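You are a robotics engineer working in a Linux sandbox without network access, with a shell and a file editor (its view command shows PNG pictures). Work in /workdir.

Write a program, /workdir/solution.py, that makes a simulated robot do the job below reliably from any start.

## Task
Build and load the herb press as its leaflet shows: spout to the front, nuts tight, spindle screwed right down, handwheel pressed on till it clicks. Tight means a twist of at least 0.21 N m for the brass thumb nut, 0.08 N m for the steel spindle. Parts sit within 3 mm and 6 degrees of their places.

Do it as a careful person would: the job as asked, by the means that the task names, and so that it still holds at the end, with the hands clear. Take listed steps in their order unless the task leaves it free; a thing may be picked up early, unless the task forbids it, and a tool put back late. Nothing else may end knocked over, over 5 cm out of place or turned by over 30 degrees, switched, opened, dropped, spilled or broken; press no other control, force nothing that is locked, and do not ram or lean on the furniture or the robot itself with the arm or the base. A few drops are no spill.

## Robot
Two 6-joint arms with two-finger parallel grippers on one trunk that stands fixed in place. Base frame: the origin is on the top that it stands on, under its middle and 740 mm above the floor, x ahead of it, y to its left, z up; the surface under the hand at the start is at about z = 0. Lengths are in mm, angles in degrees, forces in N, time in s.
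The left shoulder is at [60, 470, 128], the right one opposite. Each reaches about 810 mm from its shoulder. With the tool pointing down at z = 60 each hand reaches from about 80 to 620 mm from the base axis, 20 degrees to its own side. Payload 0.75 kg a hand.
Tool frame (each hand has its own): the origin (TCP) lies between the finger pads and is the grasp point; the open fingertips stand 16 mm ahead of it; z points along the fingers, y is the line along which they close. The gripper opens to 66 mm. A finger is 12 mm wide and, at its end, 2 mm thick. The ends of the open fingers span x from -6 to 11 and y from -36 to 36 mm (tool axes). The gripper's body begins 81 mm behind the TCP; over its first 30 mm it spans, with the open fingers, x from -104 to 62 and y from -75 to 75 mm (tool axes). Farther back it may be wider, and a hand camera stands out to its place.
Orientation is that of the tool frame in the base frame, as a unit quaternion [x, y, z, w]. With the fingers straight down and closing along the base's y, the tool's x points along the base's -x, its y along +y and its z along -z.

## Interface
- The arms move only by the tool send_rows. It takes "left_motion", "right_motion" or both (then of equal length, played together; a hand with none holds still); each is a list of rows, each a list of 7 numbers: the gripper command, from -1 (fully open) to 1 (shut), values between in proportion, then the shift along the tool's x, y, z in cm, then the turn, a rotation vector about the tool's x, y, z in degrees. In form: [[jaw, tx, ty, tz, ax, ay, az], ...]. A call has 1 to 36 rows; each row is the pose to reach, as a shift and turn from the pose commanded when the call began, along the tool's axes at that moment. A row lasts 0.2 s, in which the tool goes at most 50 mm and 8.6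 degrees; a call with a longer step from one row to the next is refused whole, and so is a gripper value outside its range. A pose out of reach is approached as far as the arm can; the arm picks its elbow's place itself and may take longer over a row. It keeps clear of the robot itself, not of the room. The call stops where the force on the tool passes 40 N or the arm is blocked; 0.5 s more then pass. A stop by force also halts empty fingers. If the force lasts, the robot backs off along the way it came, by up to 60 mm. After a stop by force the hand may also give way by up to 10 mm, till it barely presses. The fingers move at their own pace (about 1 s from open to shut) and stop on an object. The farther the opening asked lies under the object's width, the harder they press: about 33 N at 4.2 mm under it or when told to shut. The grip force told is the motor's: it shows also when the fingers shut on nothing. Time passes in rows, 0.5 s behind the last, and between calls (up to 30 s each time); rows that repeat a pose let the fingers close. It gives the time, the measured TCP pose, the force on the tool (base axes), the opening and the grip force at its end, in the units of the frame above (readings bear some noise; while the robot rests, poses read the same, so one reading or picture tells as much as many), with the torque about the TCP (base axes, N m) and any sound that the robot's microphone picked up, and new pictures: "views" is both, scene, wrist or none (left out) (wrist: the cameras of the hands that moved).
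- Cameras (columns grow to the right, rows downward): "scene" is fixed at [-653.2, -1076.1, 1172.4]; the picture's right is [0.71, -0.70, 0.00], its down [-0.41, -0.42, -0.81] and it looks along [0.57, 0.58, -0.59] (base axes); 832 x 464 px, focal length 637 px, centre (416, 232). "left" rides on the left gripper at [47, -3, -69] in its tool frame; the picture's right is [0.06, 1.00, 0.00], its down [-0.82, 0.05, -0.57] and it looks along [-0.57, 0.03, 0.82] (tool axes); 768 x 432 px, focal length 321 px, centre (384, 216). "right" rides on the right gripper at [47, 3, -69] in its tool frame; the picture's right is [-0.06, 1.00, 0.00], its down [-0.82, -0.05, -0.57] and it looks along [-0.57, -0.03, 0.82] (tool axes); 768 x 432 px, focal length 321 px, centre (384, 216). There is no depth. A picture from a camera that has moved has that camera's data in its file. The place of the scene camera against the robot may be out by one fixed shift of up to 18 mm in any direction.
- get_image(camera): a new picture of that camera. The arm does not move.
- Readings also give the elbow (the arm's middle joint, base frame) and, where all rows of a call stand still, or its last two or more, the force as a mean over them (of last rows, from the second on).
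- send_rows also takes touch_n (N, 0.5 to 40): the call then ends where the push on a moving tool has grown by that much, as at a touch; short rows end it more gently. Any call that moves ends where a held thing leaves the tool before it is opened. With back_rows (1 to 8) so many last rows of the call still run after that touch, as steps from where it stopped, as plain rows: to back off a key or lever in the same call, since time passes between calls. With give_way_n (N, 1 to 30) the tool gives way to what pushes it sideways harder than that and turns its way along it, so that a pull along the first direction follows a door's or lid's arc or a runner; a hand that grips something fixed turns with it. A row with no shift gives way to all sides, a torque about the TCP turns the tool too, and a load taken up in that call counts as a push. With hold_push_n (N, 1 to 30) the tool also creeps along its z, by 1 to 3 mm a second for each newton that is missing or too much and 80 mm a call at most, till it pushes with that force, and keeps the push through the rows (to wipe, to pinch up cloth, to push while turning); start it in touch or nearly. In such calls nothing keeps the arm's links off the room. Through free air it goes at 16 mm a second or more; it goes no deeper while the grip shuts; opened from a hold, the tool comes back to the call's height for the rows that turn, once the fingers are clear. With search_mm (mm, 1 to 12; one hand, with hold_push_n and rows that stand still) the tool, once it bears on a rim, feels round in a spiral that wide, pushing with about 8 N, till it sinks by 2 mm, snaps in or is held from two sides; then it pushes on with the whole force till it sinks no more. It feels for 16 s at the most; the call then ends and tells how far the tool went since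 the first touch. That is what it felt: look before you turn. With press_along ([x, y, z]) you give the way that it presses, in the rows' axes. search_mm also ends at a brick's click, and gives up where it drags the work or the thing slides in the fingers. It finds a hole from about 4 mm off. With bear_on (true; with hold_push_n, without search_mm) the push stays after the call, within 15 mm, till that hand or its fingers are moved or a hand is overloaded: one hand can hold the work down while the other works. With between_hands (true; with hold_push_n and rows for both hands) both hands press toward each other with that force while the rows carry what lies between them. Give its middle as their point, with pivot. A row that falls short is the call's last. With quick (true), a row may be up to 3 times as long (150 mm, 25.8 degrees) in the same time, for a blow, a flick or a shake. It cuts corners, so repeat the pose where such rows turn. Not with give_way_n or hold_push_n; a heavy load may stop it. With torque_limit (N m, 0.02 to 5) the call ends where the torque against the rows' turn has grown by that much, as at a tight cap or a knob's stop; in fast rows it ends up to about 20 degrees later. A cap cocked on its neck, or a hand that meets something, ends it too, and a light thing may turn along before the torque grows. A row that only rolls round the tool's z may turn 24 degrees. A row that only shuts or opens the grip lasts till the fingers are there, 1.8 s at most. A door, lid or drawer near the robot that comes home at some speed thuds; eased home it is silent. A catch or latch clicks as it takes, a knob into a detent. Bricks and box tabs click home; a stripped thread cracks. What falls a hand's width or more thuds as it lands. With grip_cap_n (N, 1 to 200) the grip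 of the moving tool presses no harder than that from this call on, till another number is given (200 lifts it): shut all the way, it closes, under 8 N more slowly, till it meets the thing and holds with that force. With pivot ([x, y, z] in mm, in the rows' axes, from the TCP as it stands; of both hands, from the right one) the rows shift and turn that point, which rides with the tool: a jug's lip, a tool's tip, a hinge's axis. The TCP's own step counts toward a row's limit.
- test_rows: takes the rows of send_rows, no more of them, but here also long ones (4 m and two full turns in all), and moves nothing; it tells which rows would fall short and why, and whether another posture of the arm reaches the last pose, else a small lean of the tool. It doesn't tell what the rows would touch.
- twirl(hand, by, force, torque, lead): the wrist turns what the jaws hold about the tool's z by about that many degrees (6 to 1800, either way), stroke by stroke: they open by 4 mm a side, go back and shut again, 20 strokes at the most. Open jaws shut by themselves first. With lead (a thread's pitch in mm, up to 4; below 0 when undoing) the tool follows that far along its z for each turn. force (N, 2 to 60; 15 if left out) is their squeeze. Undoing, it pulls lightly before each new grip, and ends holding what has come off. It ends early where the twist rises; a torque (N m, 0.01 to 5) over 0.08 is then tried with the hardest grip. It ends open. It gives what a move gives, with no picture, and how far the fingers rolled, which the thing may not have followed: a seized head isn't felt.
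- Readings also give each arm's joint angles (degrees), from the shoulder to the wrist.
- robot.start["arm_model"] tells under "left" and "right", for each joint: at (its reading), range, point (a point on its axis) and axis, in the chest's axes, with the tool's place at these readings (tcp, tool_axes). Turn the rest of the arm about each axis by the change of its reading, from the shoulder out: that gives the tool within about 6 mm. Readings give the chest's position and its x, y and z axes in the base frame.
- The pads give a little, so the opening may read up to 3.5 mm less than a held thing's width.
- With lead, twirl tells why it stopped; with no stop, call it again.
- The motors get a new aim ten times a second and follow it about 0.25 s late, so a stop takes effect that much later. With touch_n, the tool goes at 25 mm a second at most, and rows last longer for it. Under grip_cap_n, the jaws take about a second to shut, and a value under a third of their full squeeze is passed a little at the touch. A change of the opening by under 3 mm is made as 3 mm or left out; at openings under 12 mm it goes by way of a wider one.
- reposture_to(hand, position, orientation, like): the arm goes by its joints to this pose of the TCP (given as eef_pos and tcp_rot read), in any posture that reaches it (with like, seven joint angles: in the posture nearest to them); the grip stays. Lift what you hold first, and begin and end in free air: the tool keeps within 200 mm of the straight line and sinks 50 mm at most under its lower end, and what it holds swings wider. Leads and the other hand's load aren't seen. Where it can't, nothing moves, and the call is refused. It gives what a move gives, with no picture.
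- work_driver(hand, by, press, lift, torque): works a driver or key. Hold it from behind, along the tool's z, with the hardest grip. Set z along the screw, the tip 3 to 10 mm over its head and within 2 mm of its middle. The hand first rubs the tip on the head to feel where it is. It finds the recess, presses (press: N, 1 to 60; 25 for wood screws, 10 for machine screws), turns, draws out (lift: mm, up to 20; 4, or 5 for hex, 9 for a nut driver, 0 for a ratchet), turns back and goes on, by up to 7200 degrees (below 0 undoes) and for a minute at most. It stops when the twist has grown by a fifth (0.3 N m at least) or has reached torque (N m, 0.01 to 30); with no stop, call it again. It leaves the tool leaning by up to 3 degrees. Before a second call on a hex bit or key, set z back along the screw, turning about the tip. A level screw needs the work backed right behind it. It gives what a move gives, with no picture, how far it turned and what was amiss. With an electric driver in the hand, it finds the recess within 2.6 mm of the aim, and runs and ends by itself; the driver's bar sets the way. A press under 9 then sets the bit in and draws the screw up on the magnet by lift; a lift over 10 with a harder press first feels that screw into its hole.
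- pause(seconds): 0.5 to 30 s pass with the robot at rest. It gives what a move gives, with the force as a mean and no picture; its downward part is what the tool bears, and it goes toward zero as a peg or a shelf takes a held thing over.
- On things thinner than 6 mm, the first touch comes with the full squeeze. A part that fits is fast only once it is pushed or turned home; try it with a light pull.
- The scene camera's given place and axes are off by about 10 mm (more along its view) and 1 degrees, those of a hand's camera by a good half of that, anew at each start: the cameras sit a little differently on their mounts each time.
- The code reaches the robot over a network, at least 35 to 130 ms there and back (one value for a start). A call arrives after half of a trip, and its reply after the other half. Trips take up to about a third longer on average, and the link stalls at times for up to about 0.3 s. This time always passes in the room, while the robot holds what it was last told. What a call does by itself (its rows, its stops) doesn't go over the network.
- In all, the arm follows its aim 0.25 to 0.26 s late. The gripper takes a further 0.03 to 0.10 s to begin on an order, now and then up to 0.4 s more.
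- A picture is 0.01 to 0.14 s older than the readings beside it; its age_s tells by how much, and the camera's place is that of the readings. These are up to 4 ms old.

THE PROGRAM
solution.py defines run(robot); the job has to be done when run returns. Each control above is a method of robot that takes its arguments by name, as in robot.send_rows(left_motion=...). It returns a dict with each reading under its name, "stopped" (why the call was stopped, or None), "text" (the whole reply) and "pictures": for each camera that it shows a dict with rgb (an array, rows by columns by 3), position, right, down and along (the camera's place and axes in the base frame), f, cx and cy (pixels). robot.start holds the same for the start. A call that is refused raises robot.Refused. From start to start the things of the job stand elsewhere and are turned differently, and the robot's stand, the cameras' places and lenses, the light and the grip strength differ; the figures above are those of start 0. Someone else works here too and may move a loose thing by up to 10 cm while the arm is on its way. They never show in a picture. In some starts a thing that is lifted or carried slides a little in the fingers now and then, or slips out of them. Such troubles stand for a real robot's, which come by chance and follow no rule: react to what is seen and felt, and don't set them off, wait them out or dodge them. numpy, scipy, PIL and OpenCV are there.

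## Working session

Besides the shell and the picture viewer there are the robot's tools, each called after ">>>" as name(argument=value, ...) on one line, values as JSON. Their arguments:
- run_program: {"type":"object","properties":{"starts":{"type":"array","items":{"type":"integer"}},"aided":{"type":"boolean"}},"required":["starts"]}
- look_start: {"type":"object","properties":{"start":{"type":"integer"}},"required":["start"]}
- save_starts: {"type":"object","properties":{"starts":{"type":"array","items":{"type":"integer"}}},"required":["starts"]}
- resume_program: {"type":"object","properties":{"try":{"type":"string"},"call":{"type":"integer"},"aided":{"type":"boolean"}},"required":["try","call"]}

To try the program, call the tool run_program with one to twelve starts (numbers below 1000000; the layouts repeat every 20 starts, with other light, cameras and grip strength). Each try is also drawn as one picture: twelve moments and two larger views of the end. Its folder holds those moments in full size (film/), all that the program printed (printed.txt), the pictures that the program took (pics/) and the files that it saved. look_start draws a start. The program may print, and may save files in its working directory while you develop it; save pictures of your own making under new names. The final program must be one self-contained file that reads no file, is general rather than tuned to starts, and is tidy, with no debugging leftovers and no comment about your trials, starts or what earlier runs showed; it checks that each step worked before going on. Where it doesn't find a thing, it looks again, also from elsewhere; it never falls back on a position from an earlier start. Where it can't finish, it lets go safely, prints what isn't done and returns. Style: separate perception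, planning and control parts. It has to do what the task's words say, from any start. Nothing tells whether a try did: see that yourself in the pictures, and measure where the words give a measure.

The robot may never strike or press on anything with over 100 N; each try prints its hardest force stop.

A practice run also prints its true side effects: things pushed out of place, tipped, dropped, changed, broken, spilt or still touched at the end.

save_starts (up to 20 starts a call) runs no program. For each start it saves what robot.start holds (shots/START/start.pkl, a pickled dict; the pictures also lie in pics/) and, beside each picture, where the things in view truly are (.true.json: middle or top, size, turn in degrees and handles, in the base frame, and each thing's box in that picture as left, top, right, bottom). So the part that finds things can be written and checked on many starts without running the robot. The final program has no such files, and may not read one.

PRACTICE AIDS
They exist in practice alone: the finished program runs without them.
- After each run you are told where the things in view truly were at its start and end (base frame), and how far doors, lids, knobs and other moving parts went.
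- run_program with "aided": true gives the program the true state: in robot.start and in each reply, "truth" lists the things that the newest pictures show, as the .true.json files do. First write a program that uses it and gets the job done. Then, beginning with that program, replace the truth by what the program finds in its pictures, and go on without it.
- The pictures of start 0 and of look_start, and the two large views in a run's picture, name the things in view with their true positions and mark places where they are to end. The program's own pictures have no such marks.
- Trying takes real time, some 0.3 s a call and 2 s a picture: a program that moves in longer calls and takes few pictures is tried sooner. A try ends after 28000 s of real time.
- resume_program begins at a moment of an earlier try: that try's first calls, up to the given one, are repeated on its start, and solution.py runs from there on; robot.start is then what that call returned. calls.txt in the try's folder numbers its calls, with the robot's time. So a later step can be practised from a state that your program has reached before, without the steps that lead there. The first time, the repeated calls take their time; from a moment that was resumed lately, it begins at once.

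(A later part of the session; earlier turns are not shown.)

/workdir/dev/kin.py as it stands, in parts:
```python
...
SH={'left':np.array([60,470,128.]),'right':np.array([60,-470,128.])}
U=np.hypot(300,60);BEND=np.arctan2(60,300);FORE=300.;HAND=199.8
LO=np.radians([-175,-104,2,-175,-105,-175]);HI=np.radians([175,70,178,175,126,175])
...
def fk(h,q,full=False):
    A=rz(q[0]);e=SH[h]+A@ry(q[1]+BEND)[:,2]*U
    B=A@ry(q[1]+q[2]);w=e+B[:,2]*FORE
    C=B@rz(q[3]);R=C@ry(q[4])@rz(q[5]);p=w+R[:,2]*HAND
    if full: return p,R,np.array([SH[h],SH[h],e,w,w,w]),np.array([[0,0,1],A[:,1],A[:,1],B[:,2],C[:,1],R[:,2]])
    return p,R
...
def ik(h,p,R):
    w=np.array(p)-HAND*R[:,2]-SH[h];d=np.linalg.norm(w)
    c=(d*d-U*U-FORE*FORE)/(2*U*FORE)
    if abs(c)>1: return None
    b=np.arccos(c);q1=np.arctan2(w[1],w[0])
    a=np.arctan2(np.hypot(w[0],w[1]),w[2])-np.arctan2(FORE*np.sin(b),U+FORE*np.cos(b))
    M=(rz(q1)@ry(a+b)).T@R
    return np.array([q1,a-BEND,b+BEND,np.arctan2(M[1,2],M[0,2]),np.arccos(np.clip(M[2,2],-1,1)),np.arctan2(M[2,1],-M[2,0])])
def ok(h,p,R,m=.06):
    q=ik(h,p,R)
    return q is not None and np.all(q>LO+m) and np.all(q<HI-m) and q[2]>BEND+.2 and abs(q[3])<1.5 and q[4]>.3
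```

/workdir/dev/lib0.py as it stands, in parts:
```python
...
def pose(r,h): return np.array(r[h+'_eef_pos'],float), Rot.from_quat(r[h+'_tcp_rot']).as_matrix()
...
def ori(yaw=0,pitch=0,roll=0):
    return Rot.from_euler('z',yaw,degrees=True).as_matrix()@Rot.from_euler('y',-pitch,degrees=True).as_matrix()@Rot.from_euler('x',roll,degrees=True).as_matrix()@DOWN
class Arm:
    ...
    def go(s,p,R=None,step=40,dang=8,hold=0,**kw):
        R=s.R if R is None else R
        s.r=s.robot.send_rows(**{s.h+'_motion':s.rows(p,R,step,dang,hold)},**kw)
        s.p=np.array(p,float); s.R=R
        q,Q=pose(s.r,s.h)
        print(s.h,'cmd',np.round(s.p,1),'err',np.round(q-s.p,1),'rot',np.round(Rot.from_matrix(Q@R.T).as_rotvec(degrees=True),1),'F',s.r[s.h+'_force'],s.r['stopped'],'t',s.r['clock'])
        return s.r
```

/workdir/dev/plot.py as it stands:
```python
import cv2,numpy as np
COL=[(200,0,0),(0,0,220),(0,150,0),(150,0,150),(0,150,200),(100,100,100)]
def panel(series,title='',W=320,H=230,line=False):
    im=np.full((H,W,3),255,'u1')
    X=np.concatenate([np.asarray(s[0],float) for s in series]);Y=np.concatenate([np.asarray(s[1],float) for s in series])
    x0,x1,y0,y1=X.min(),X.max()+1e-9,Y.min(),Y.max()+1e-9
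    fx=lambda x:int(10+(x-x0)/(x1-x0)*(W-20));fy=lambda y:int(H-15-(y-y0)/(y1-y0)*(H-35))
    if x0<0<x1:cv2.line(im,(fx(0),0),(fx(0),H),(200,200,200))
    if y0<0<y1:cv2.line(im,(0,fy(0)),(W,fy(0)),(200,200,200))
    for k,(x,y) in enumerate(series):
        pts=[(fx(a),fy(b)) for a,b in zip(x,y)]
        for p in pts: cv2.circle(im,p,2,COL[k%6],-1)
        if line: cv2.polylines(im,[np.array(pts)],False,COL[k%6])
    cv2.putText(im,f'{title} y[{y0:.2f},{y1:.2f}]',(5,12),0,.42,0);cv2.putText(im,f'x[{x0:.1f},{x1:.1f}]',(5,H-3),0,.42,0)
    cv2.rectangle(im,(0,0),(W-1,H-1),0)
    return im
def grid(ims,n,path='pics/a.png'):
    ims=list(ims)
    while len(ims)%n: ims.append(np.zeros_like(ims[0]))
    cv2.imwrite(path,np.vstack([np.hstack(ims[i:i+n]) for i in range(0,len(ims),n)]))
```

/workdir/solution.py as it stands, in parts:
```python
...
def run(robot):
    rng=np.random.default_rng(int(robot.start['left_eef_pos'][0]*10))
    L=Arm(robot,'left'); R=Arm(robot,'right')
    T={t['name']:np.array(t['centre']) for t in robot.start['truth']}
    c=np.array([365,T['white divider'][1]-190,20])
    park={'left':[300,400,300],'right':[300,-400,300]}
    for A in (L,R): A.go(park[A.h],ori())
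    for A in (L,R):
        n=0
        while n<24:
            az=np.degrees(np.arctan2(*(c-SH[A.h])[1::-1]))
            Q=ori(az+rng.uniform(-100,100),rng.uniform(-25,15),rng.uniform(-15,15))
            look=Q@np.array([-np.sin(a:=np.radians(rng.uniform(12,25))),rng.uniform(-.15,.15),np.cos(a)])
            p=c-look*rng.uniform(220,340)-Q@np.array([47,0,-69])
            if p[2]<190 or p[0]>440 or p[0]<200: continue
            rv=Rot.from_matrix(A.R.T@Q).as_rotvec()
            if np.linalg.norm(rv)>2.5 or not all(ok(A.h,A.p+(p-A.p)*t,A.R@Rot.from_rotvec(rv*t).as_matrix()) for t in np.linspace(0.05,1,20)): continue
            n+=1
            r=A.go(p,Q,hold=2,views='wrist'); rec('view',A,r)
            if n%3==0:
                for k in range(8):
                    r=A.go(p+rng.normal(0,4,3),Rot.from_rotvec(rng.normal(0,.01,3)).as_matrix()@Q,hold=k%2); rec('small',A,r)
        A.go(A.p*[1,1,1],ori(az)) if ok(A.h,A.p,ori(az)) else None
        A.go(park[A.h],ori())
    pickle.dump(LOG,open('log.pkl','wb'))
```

View /workdir/pics/a.png

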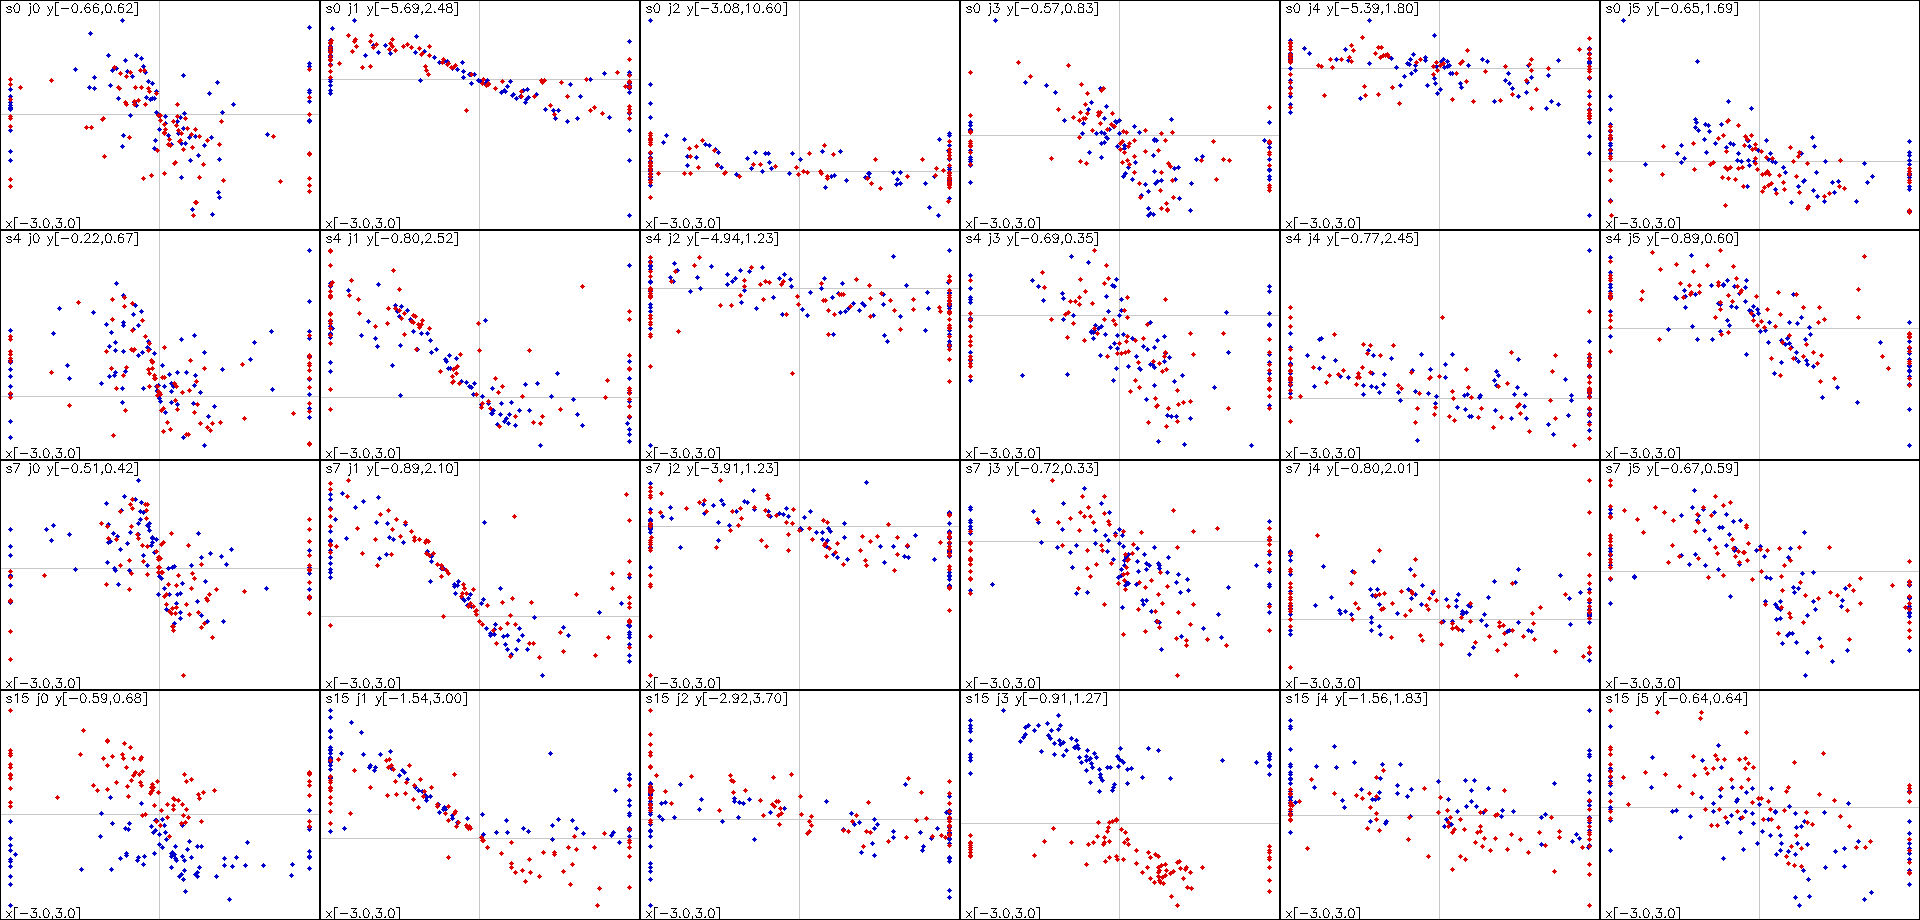

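```bash
cd /workdir; sed -i 's/U=np.hypot(300,60);BEND=np.arctan2(60,300)/U=np.hypot(300,59.55);BEND=np.arctan2(59.55,300)/' dev/kin.py
sed -i 's/^        print(s.h,.cmd/        if 0: print(s.h,'"'"'cmd/' dev/lib0.py
cat dev/lib0.py dev/kin.py > solution.py; cat >> solution.py <<'E'
LOG=[]
def rec(tag,A,r):
    r=dict(r); LOG.append((tag,A.h,A.p.copy(),A.R.copy(),r))
def run(robot):
    rng=np.random.default_rng(1)
    L=Arm(robot,'left'); R=Arm(robot,'right')
    R.go([300,-400,300],ori())
    for p0,Q in (([330,60,200],ori(-45)),([280,250,120],ori(-20))):
        r=robot.reposture_to(hand='left',position=[float(x) for x in p0],orientation=[float(x) for x in Rot.from_matrix(Q).as_quat()])
        L.p=np.array(p0,float);L.R=Q; print(r['text'][:200])
        q0=ik('left',p0,Q)
        amp=np.radians([.1,.25,.25,.15,.2,.15])
        for k in list(range(0,8))+list(range(8,-8,-1))+list(range(-8,1)):
            r=L.go(*fk('left',q0+amp*k)); rec('stair',L,r)
        for k in range(40):
            r=L.go(*fk('left',q0+amp*rng.uniform(-12,12,6))); rec('rand',L,r)
            if k%4==0:
                r=robot.pause(seconds=1.); rec('pause',L,r)
    pickle.dump(LOG,open('log.pkl','wb'))
E
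cat > dev/fr2.py <<'E'
import pickle,numpy as np,sys
sys.path.insert(0,'dev'); from lib0 import *; from kin import *; from plot import *
np.set_printoptions(precision=2,suppress=True,linewidth=200)
P=[]
for run in sys.argv[1:]:
    L=pickle.load(open(f'runs/{run}/log.pkl','rb'))
    for part in (L[:len(L)//2],L[len(L)//2:]):
        qc=np.degrees([ik(h,p,R) for t,h,p,R,r in part]);qm=np.degrees([ik(h,*pose(r,h)) for t,h,p,R,r in part]);tag=np.array([x[0] for x in part])
        s=tag=='stair'
        for j in range(6): P.append(panel([(qc[s,j]-qc[0,j],qm[s,j]-qc[0,j])],f'stair j{j}',line=True,H=170))
        s=np.where(tag=='rand')[0]
        for j in range(6): P.append(panel([(qc[s,j]-qm[s-1,j],qm[s,j]-qc[s,j])],f'rand j{j}',H=170))
        s=np.where(tag=='pause')[0]; print('creep',np.abs(qm[s]-qm[s-1]).mean(0),np.abs([np.subtract(part[i][4]['left_eef_pos'],part[i-1][4]['left_eef_pos']) for i in s]).mean(0))
grid(P,6)
E
```

```text
(no output)
```

>>> run_program(starts=[4])

```text
start 4: the program ran to its end; ended at 150 s after 169 calls; force stops 0; side effects: none; picture: runs/006_start4/film.png
truly, at the start (base frame, mm): drip pan middle [245.0, -270.0, 10.0], turned -75.0 degrees; brass sieve middle [350.0, 254.0, 27.0], turned -91.0 degrees; perforated cylinder middle [475.0, -244.0, 30.0], turned 81.0 degrees; herb bag middle [473.0, -22.0, 10.0], turned -35.0 degrees; white divider middle [348.0, 174.0, 25.0], turned -91.0 degrees; herb bag middle [437.0, -384.0, 10.0], turned 149.0 degrees; steel ram middle [460.0, -170.0, 15.0], turned 88.0 degrees; black pillar middle [487.0, 252.0, 59.0], turned -91.0 degrees; black pillar middle [486.0, 195.0, 59.0], turned -91.0 degrees; blue crossbeam middle [156.0, -43.0, 9.0], turned -166.0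 degrees; brass thumb nut middle [422.0, 260.0, 18.0], turned -91.0 degrees; brass thumb nut middle [421.0, 210.0, 18.0], turned -91.0 degrees; steel spindle middle [425.0, 103.0, 11.0], turned -86.0 degrees; red handwheel middle [229.0, 175.0, 9.0], turned -65.0 degrees; wooden parts board middle [411.0, 208.0, 20.0], turned -91.0 degrees; green sprayer middle [280.0, -505.0, 46.0], turned -59.0 degrees
truly, at the end (base frame, mm): drip pan middle [245.0, -270.0, 10.0], turned -75.0 degrees; brass sieve middle [350.0, 254.0, 27.0], turned -91.0 degrees; herb bag middle [473.0, -22.0, 10.0], turned -35.0 degrees; white divider middle [348.0, 174.0, 25.0], turned -91.0 degrees; herb bag middle [437.0, -384.0, 10.0], turned 149.0 degrees; steel ram middle [460.0, -170.0, 15.0], turned 88.0 degrees; black pillar middle [487.0, 252.0, 59.0], turned -91.0 degrees; black pillar middle [486.0, 195.0, 59.0], turned -91.0 degrees; blue crossbeam middle [156.0, -43.0, 9.0], turned -166.0 degrees; brass thumb nut middle [422.0, 260.0, 18.0], turned -91.0 degrees; brass thumb nut middle [421.0, 210.0, 18.0], turned -91.0 degrees; steel spindle middle [425.0, 103.0, 11.0], turned -86.0 degrees; red handwheel middle [229.0, 175.0, 9.0], turned -65.0 degrees; orange cap middle [245.0, 350.0, 20.0], turned -90.0 degrees; orange cap middle [320.0, 350.0, 20.0], turned -90.0 degrees; orange cap middle [395.0, 350.0, 20.0], turned -90.0 degrees
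clock: 3.0
left_eef_pos: [329.0, 60.5, 197.3]
left_tcp_rot: [0.38, 0.925, 0.004, -0.004]
left_force: [-0.2, 0.4, 0.6]
left_moment: [0.08, 0.05, 0.0]
left_finger_gap: 66.0
left_grip_force: 0.1
left_joi
clock: 77.9
left_eef_pos: [279.5, 250.8, 113.4]
left_tcp_rot: [0.176, 0.984, 0.009, -0.01]
left_force: [1.7, -2.1, 0.9]
left_moment: [0.07, 0.02, -0.04]
left_finger_gap: 66.0
left_grip_force: 0.0
left
```

```bash
cd /workdir; python3 dev/fr2.py 006_start4
```

```text
creep [0.03 0.1  0.14 0.12 0.1  0.05] [0.33 0.33 0.67]
creep [0.04 0.05 0.08 0.11 0.09 0.08] [0.34 0.43 0.52]
```

View /workdir/pics/a.png

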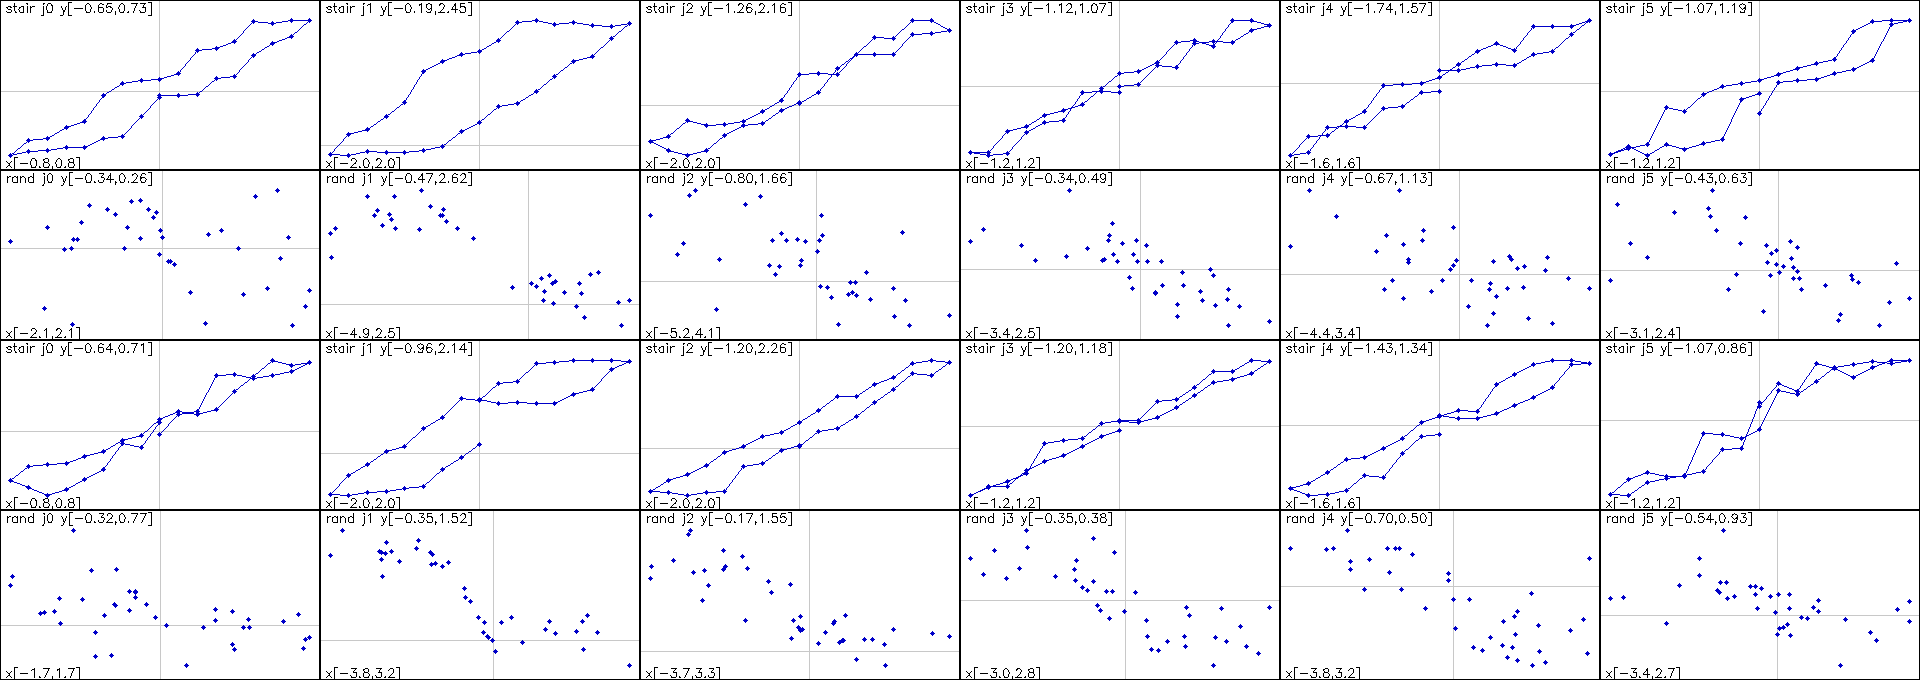

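```bash
cd /workdir; python3 -c "
import pickle,cv2,numpy as np,sys
sys.path.insert(0,'dev'); from plot import *
L=pickle.load(open('runs/005_start4/log.pkl','rb'))
ims=[r['pictures'][h]['rgb'][:,:,::-1] for t,h,p,R,r in L if t=='view']
grid([cv2.resize(ims[i][:300,120:660],None,fx=1.18,fy=1.18,interpolation=cv2.INTER_CUBIC) for i in (0,3,6,9,25,28,31,34,37)],3)
"
```

```text
(no output)
```

View /workdir/pics/a.png

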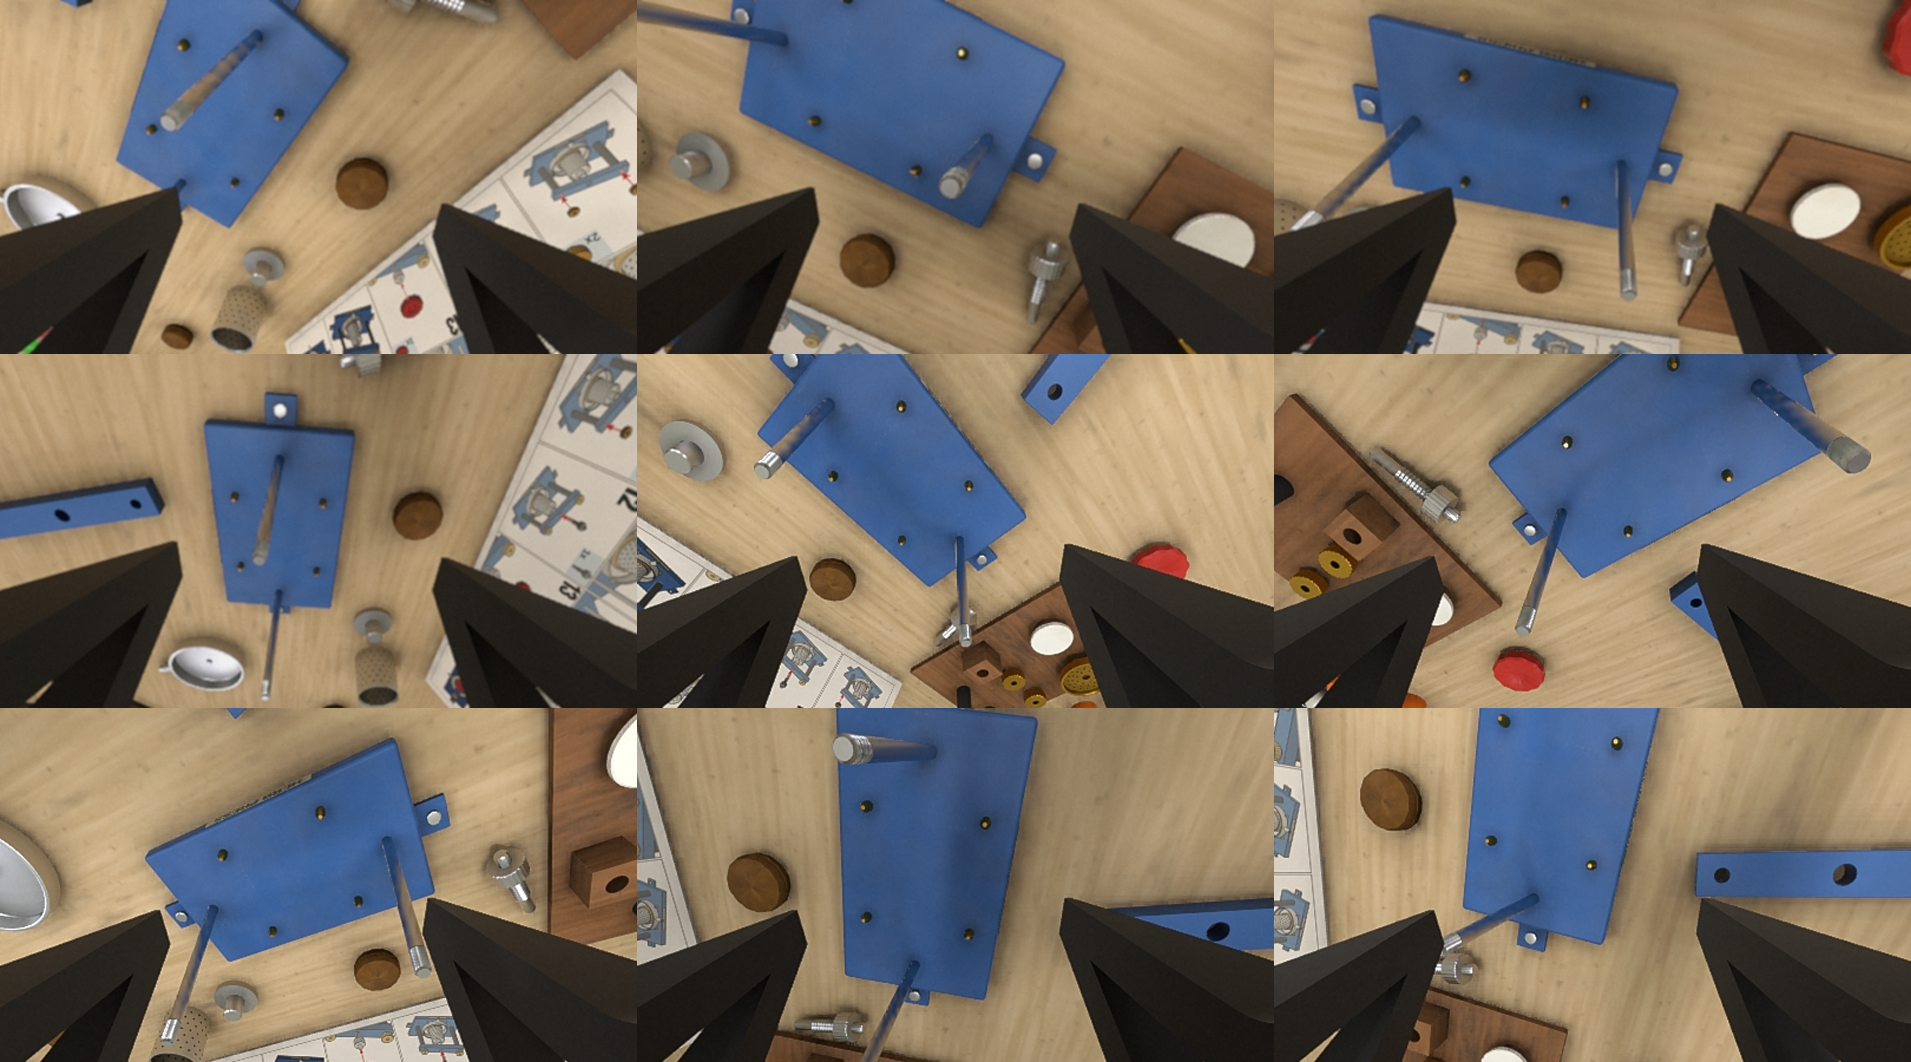

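```bash
cd /workdir; cat dev/lib0.py dev/kin.py > solution.py; cat >> solution.py <<'E'
LOG=[]
def rec(tag,A,r):
    r=dict(r); LOG.append((tag,A.h,A.p.copy(),A.R.copy(),r))
def run(robot):
    L=Arm(robot,'left'); R=Arm(robot,'right')
    T=robot.start['truth']
    R.go([300,-400,300],ori());L.go([280,250,250],ori())
    R.go([230,-40,210],ori(25))
    az=-65
    L.go([150,130,215],ori(az,55))
    for yaw in (25,70,115,160):
        r=R.go([230,-40,210],ori(yaw),hold=1); rec('subject',R,r)
        r=L.go(L.p,views='wrist'); rec('gripper',L,r)
    L.go([250,250,250],ori());R.go([230,-40,210],ori(25));R.go([300,-350,250],ori())
    def view(A,c,pitch,dist,daz,tag,top=0):
        az=np.degrees(np.arctan2(*(c-SH[A.h])[1::-1]))+daz
        Q=ori(az,pitch);a=np.radians(18)
        p=c-Q@np.array([-np.sin(a),0,np.cos(a)])*dist-Q@np.array([47,0,-69])
        up=np.array([p[0],p[1],max(p[2],190)])
        if not(ok(A.h,p,Q) and ok(A.h,up,Q)): print('skip',tag,pitch); return
        A.go(up,Q)
        if up[2]>p[2]: A.go(p,Q,step=25)
        r=A.go(p,Q,views='wrist'); rec(tag,A,r)
        if up[2]>p[2]: A.go(up,Q)
    for t in T:
        n=t['name'].split()[-1];c=np.array(t['centre'])
        if n in('pan','cylinder','ram') or(n=='bag' and c[1]<-300):
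            view(R,c,-15,150+(30 if n=='cylinder' else 0),0,n);view(R,c,35,150,0,n)
    R.go([300,-400,250],ori())
    for t in T:
        n=t['name'].split()[-1];c=np.array(t['centre'])
        if n in('sieve','divider','handwheel','spindle','crossbeam'):
            view(L,c,-15,140,0,n);view(L,c,35,150,0,n)
        if n=='nut' and c[1]>250: view(L,c-[5,0,0],0,140,0,n);view(L,c,25,150,0,n)
        if n=='pillar' and c[1]>230: view(L,c+[0,0,49],-15,130,0,n);view(L,c+[0,0,30],35,140,0,n)
    view(L,np.array([355,50,140]),0,125,0,'rod');view(L,np.array([355,50,140]),50,125,0,'rod')
    L.go([250,250,250],ori())
    pickle.dump(LOG,open('log.pkl','wb'))
E
```

```text
(no output)
```

>>> run_program(starts=[4], aided=true)

```text
start 4: the program ran to its end; ended at 121 s after 85 calls; force stops 0; side effects: none; picture: runs/007_start4/film.png
truly, at the start (base frame, mm): drip pan middle [245.0, -270.0, 10.0], turned -75.0 degrees; brass sieve middle [350.0, 254.0, 27.0], turned -91.0 degrees; perforated cylinder middle [475.0, -244.0, 30.0], turned 81.0 degrees; herb bag middle [473.0, -22.0, 10.0], turned -35.0 degrees; white divider middle [348.0, 174.0, 25.0], turned -91.0 degrees; herb bag middle [437.0, -384.0, 10.0], turned 149.0 degrees; steel ram middle [460.0, -170.0, 15.0], turned 88.0 degrees; black pillar middle [487.0, 252.0, 59.0], turned -91.0 degrees; black pillar middle [486.0, 195.0, 59.0], turned -91.0 degrees; blue crossbeam middle [156.0, -43.0, 9.0], turned -166.0 degrees; brass thumb nut middle [422.0, 260.0, 18.0], turned -91.0 degrees; brass thumb nut middle [421.0, 210.0, 18.0], turned -91.0 degrees; steel spindle middle [425.0, 103.0, 11.0], turned -86.0 degrees; red handwheel middle [229.0, 175.0, 9.0], turned -65.0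 degrees; wooden parts board middle [411.0, 208.0, 20.0], turned -91.0 degrees; green sprayer middle [280.0, -505.0, 46.0], turned -59.0 degrees
truly, at the end (base frame, mm): drip pan middle [245.0, -270.0, 10.0], turned -75.0 degrees; brass sieve middle [350.0, 254.0, 27.0], turned -91.0 degrees; perforated cylinder middle [475.0, -244.0, 30.0], turned 81.0 degrees; herb bag middle [473.0, -22.0, 10.0], turned -35.0 degrees; white divider middle [348.0, 174.0, 25.0], turned -91.0 degrees; herb bag middle [437.0, -384.0, 10.0], turned 149.0 degrees; steel ram middle [460.0, -170.0, 15.0], turned 88.0 degrees; black pillar middle [487.0, 252.0, 59.0], turned -91.0 degrees; black pillar middle [486.0, 195.0, 59.0], turned -91.0 degrees; blue crossbeam middle [156.0, -43.0, 9.0], turned -166.0 degrees; brass thumb nut middle [422.0, 260.0, 18.0], turned -91.0 degrees; brass thumb nut middle [421.0, 210.0, 18.0], turned -91.0 degrees; steel spindle middle [425.0, 103.0, 11.0], turned -86.0 degrees; red handwheel middle [229.0, 175.0, 9.0], turned -65.0 degrees; green sprayer middle [280.0, -505.0, 46.0], turned -59.0 degrees; green sprayer middle [230.0, -505.0, 46.0], turned 34.0 degrees
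skip bag 35
skip ram -15
skip pillar -15
skip crossbeam -15
skip spindle -15
skip handwheel 35
skip rod 50
```

```bash
cd /workdir; python3 -c "
import pickle,cv2,numpy as np,sys
sys.path.insert(0,'dev'); from plot import *
L=pickle.load(open('runs/007_start4/log.pkl','rb'))
ims=[r['pictures'][h]['rgb'][:,:,::-1] for t,h,p,R,r in L if t=='gripper']
grid([np.clip((i[::-1,::-1]/255.)**.6*255,0,255).astype('u1') for i in ims],2,'pics/b.png')
ims=[]
for t,h,p,R,r in L:
    if t in('gripper','subject'):continue
    im=cv2.resize(r['pictures'][h]['rgb'][:,:,::-1][0:230,264:504][::-1,::-1],None,fx=1.6,fy=1.6,interpolation=cv2.INTER_CUBIC); cv2.putText(im,f'{len(ims)} {t}',(5,20),0,.6,(0,0,255),2); ims.append(im)
grid(ims,5)
"
```

```text
(no output)
```

View /workdir/pics/a.png

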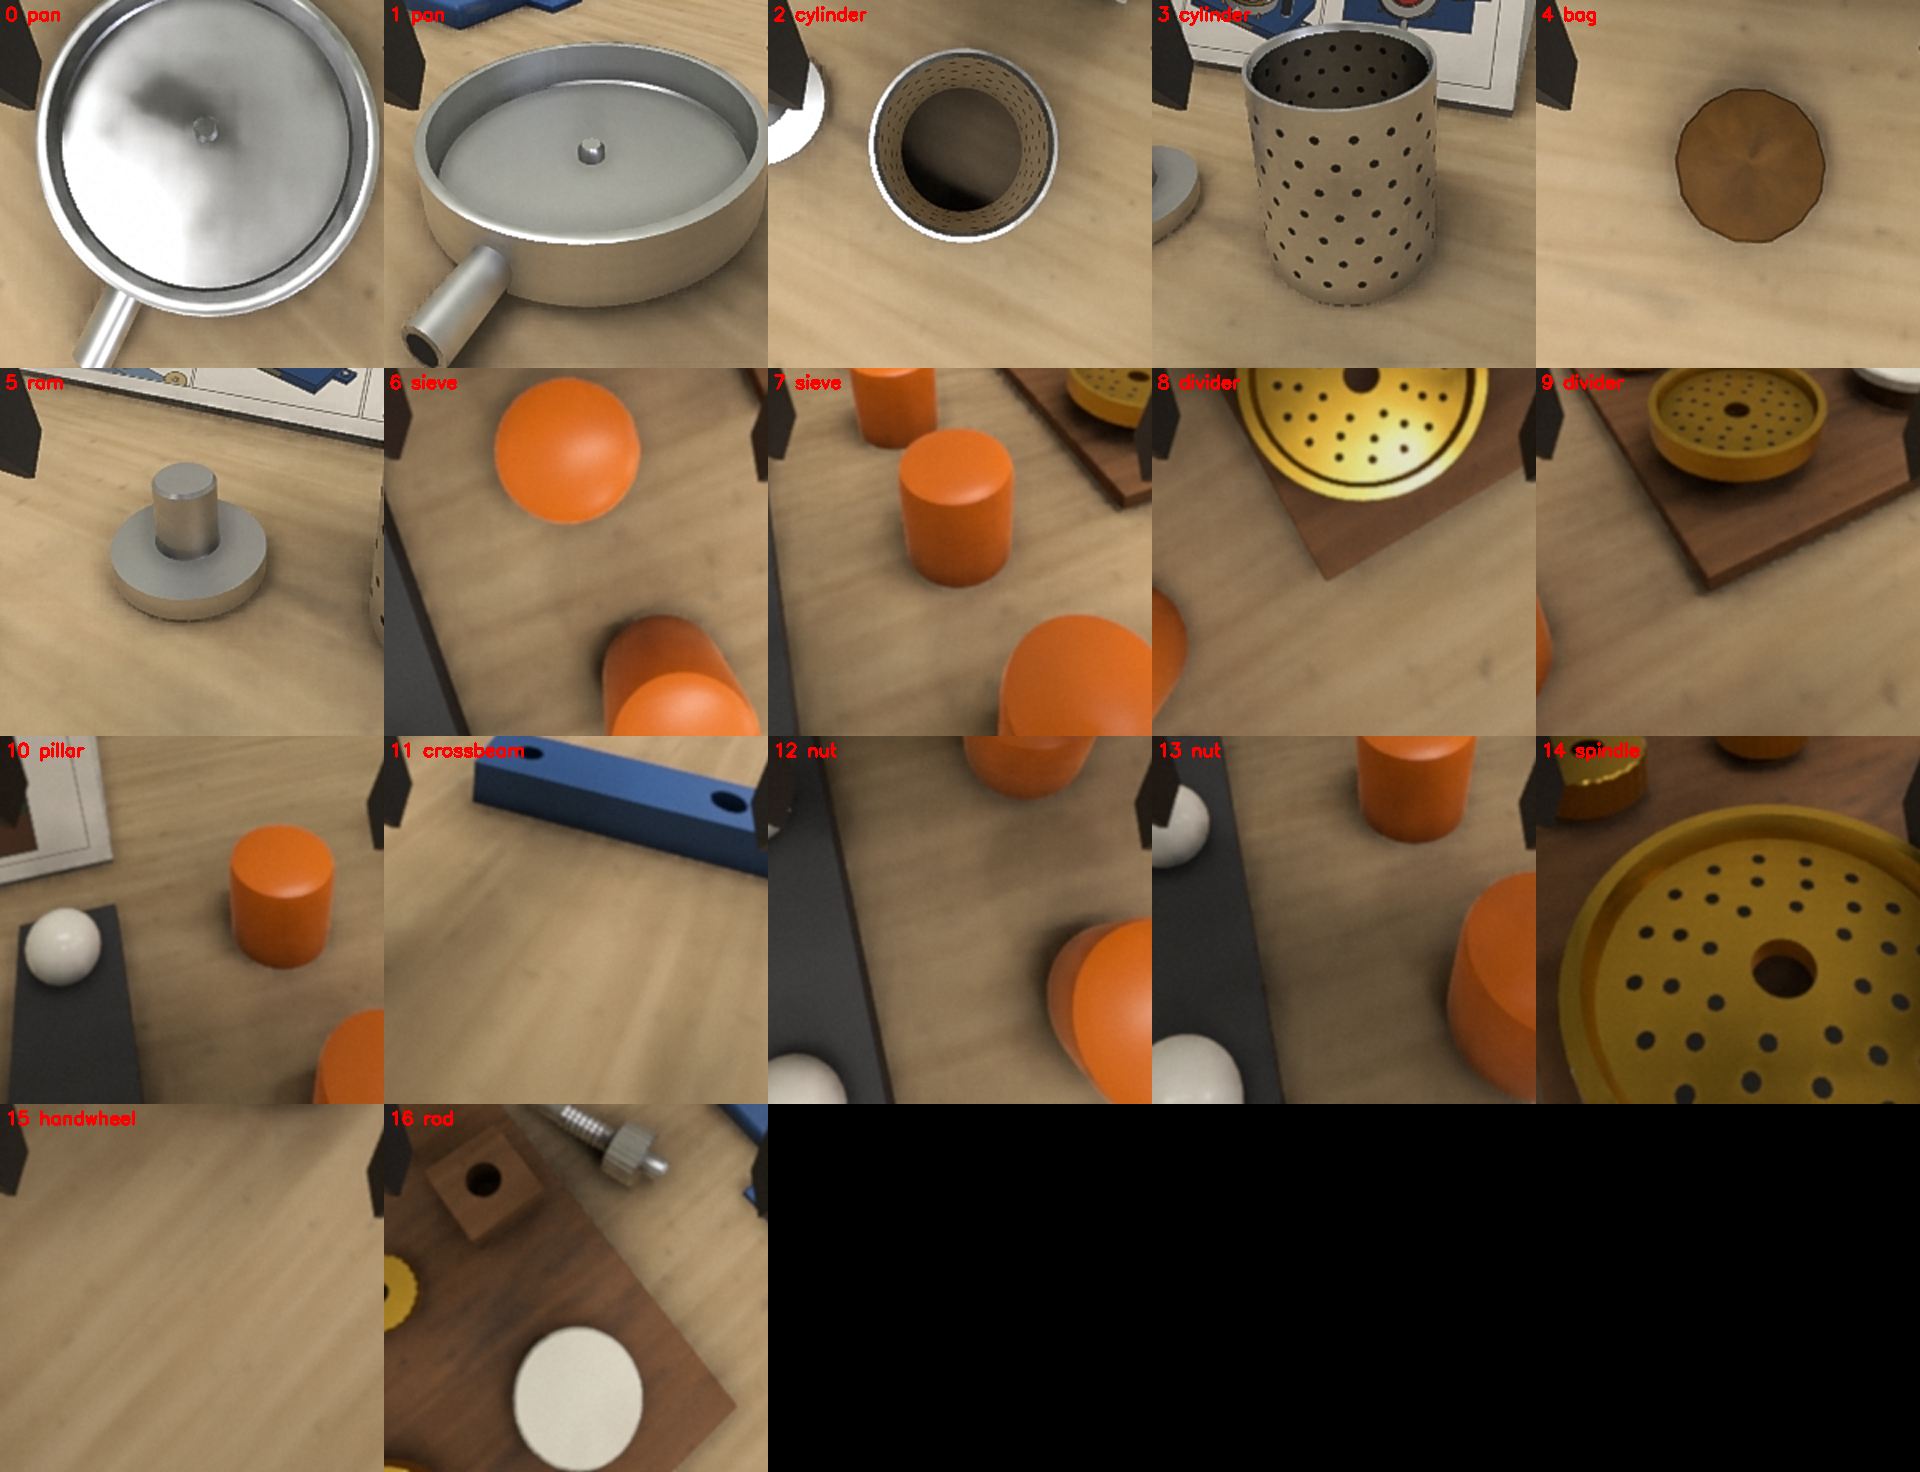

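View /workdir/pics/b.png

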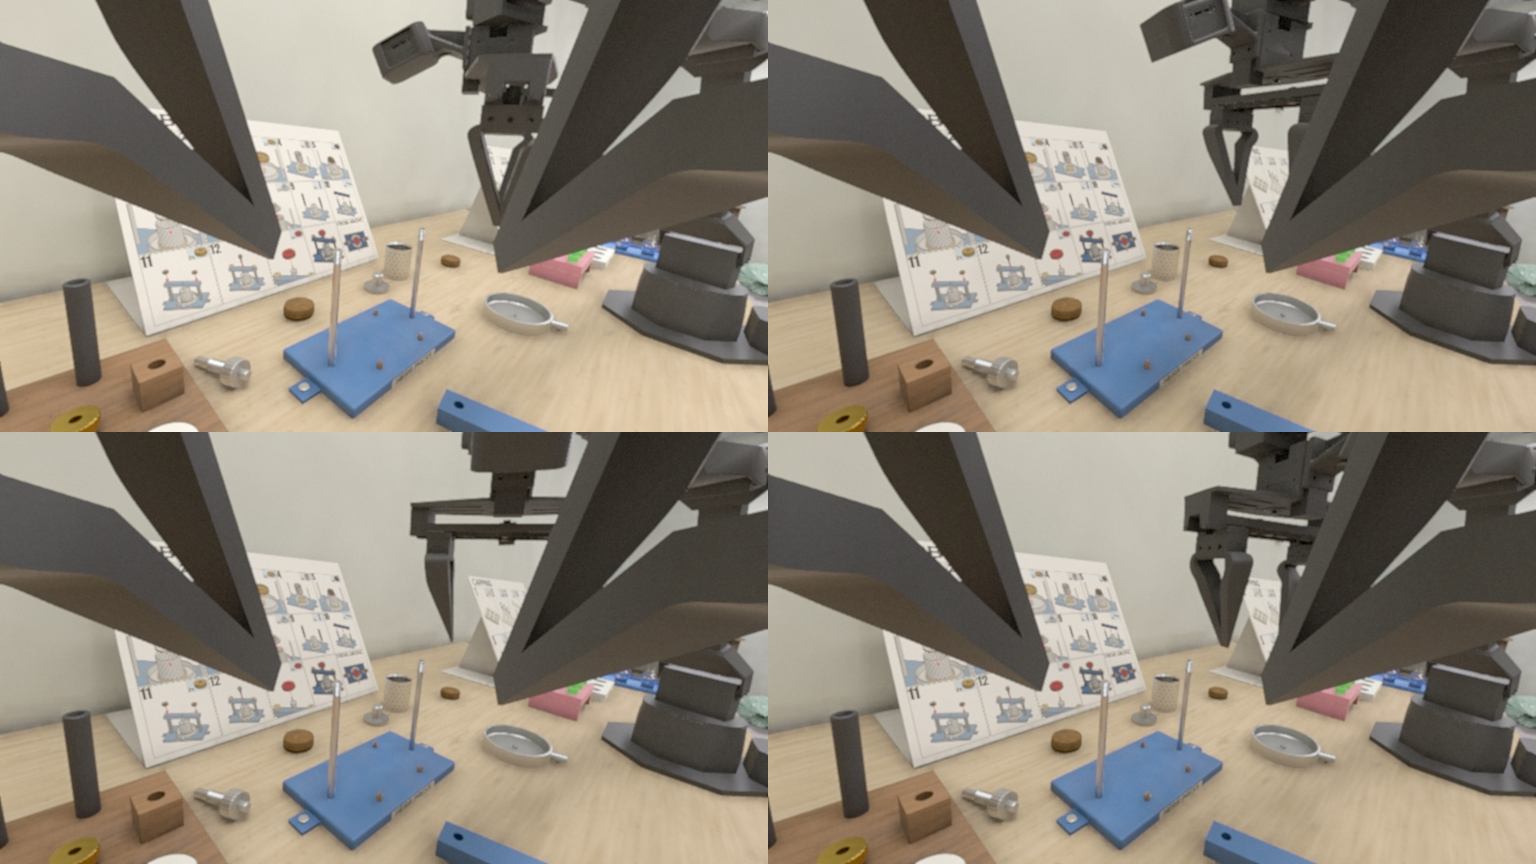

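```bash
cd /workdir
python3 -c "
import pickle,cv2,numpy as np,sys
sys.path.insert(0,'dev'); from plot import *; from lib0 import *
np.set_printoptions(precision=4,suppress=True,linewidth=200)
acc={}
for h in('left','right'):
  A=[];M=[]
  for s in range(20):
    d=pickle.load(open(f'shots/{s}/start.pkl','rb'));c=d['pictures'][h];p,R=pose(d,h)
    M.append(np.r_[R.T@(c['position']-p),R.T@c['right'],R.T@c['along']])
    A.append(cv2.GaussianBlur(c['rgb'].max(2),(0,0),1)<75)
  print(h,np.mean(M,0),np.std(M,0))
  acc[h]=(np.mean(A,0)*255).astype('u1')
L=pickle.load(open('runs/004_start4/log.pkl','rb'))
ims=[r['pictures']['left']['rgb'][:,:,::-1] for tag,h,p,R,r in L if tag=='jaw']
g=lambda i:np.clip((i/255.)**.5*330,0,255).astype('u1')
grid([cv2.cvtColor(acc['left'],8),cv2.cvtColor(acc['right'],8),g(ims[0]),g(ims[4])],2)
"
```

```text
left [ 47.1339  -3.0642 -67.9757   0.0602   0.9982  -0.0002  -0.5733   0.0347   0.8186] [0.5495 0.7122 0.1793 0.0012 0.0001 0.0012 0.0009 0.0012 0.0006]
right [ 47.077    2.5391 -68.1482  -0.0598   0.9982   0.      -0.5737  -0.0344   0.8183] [0.7384 0.7773 0.1398 0.0011 0.0001 0.0012 0.0011 0.0012 0.0007]
```

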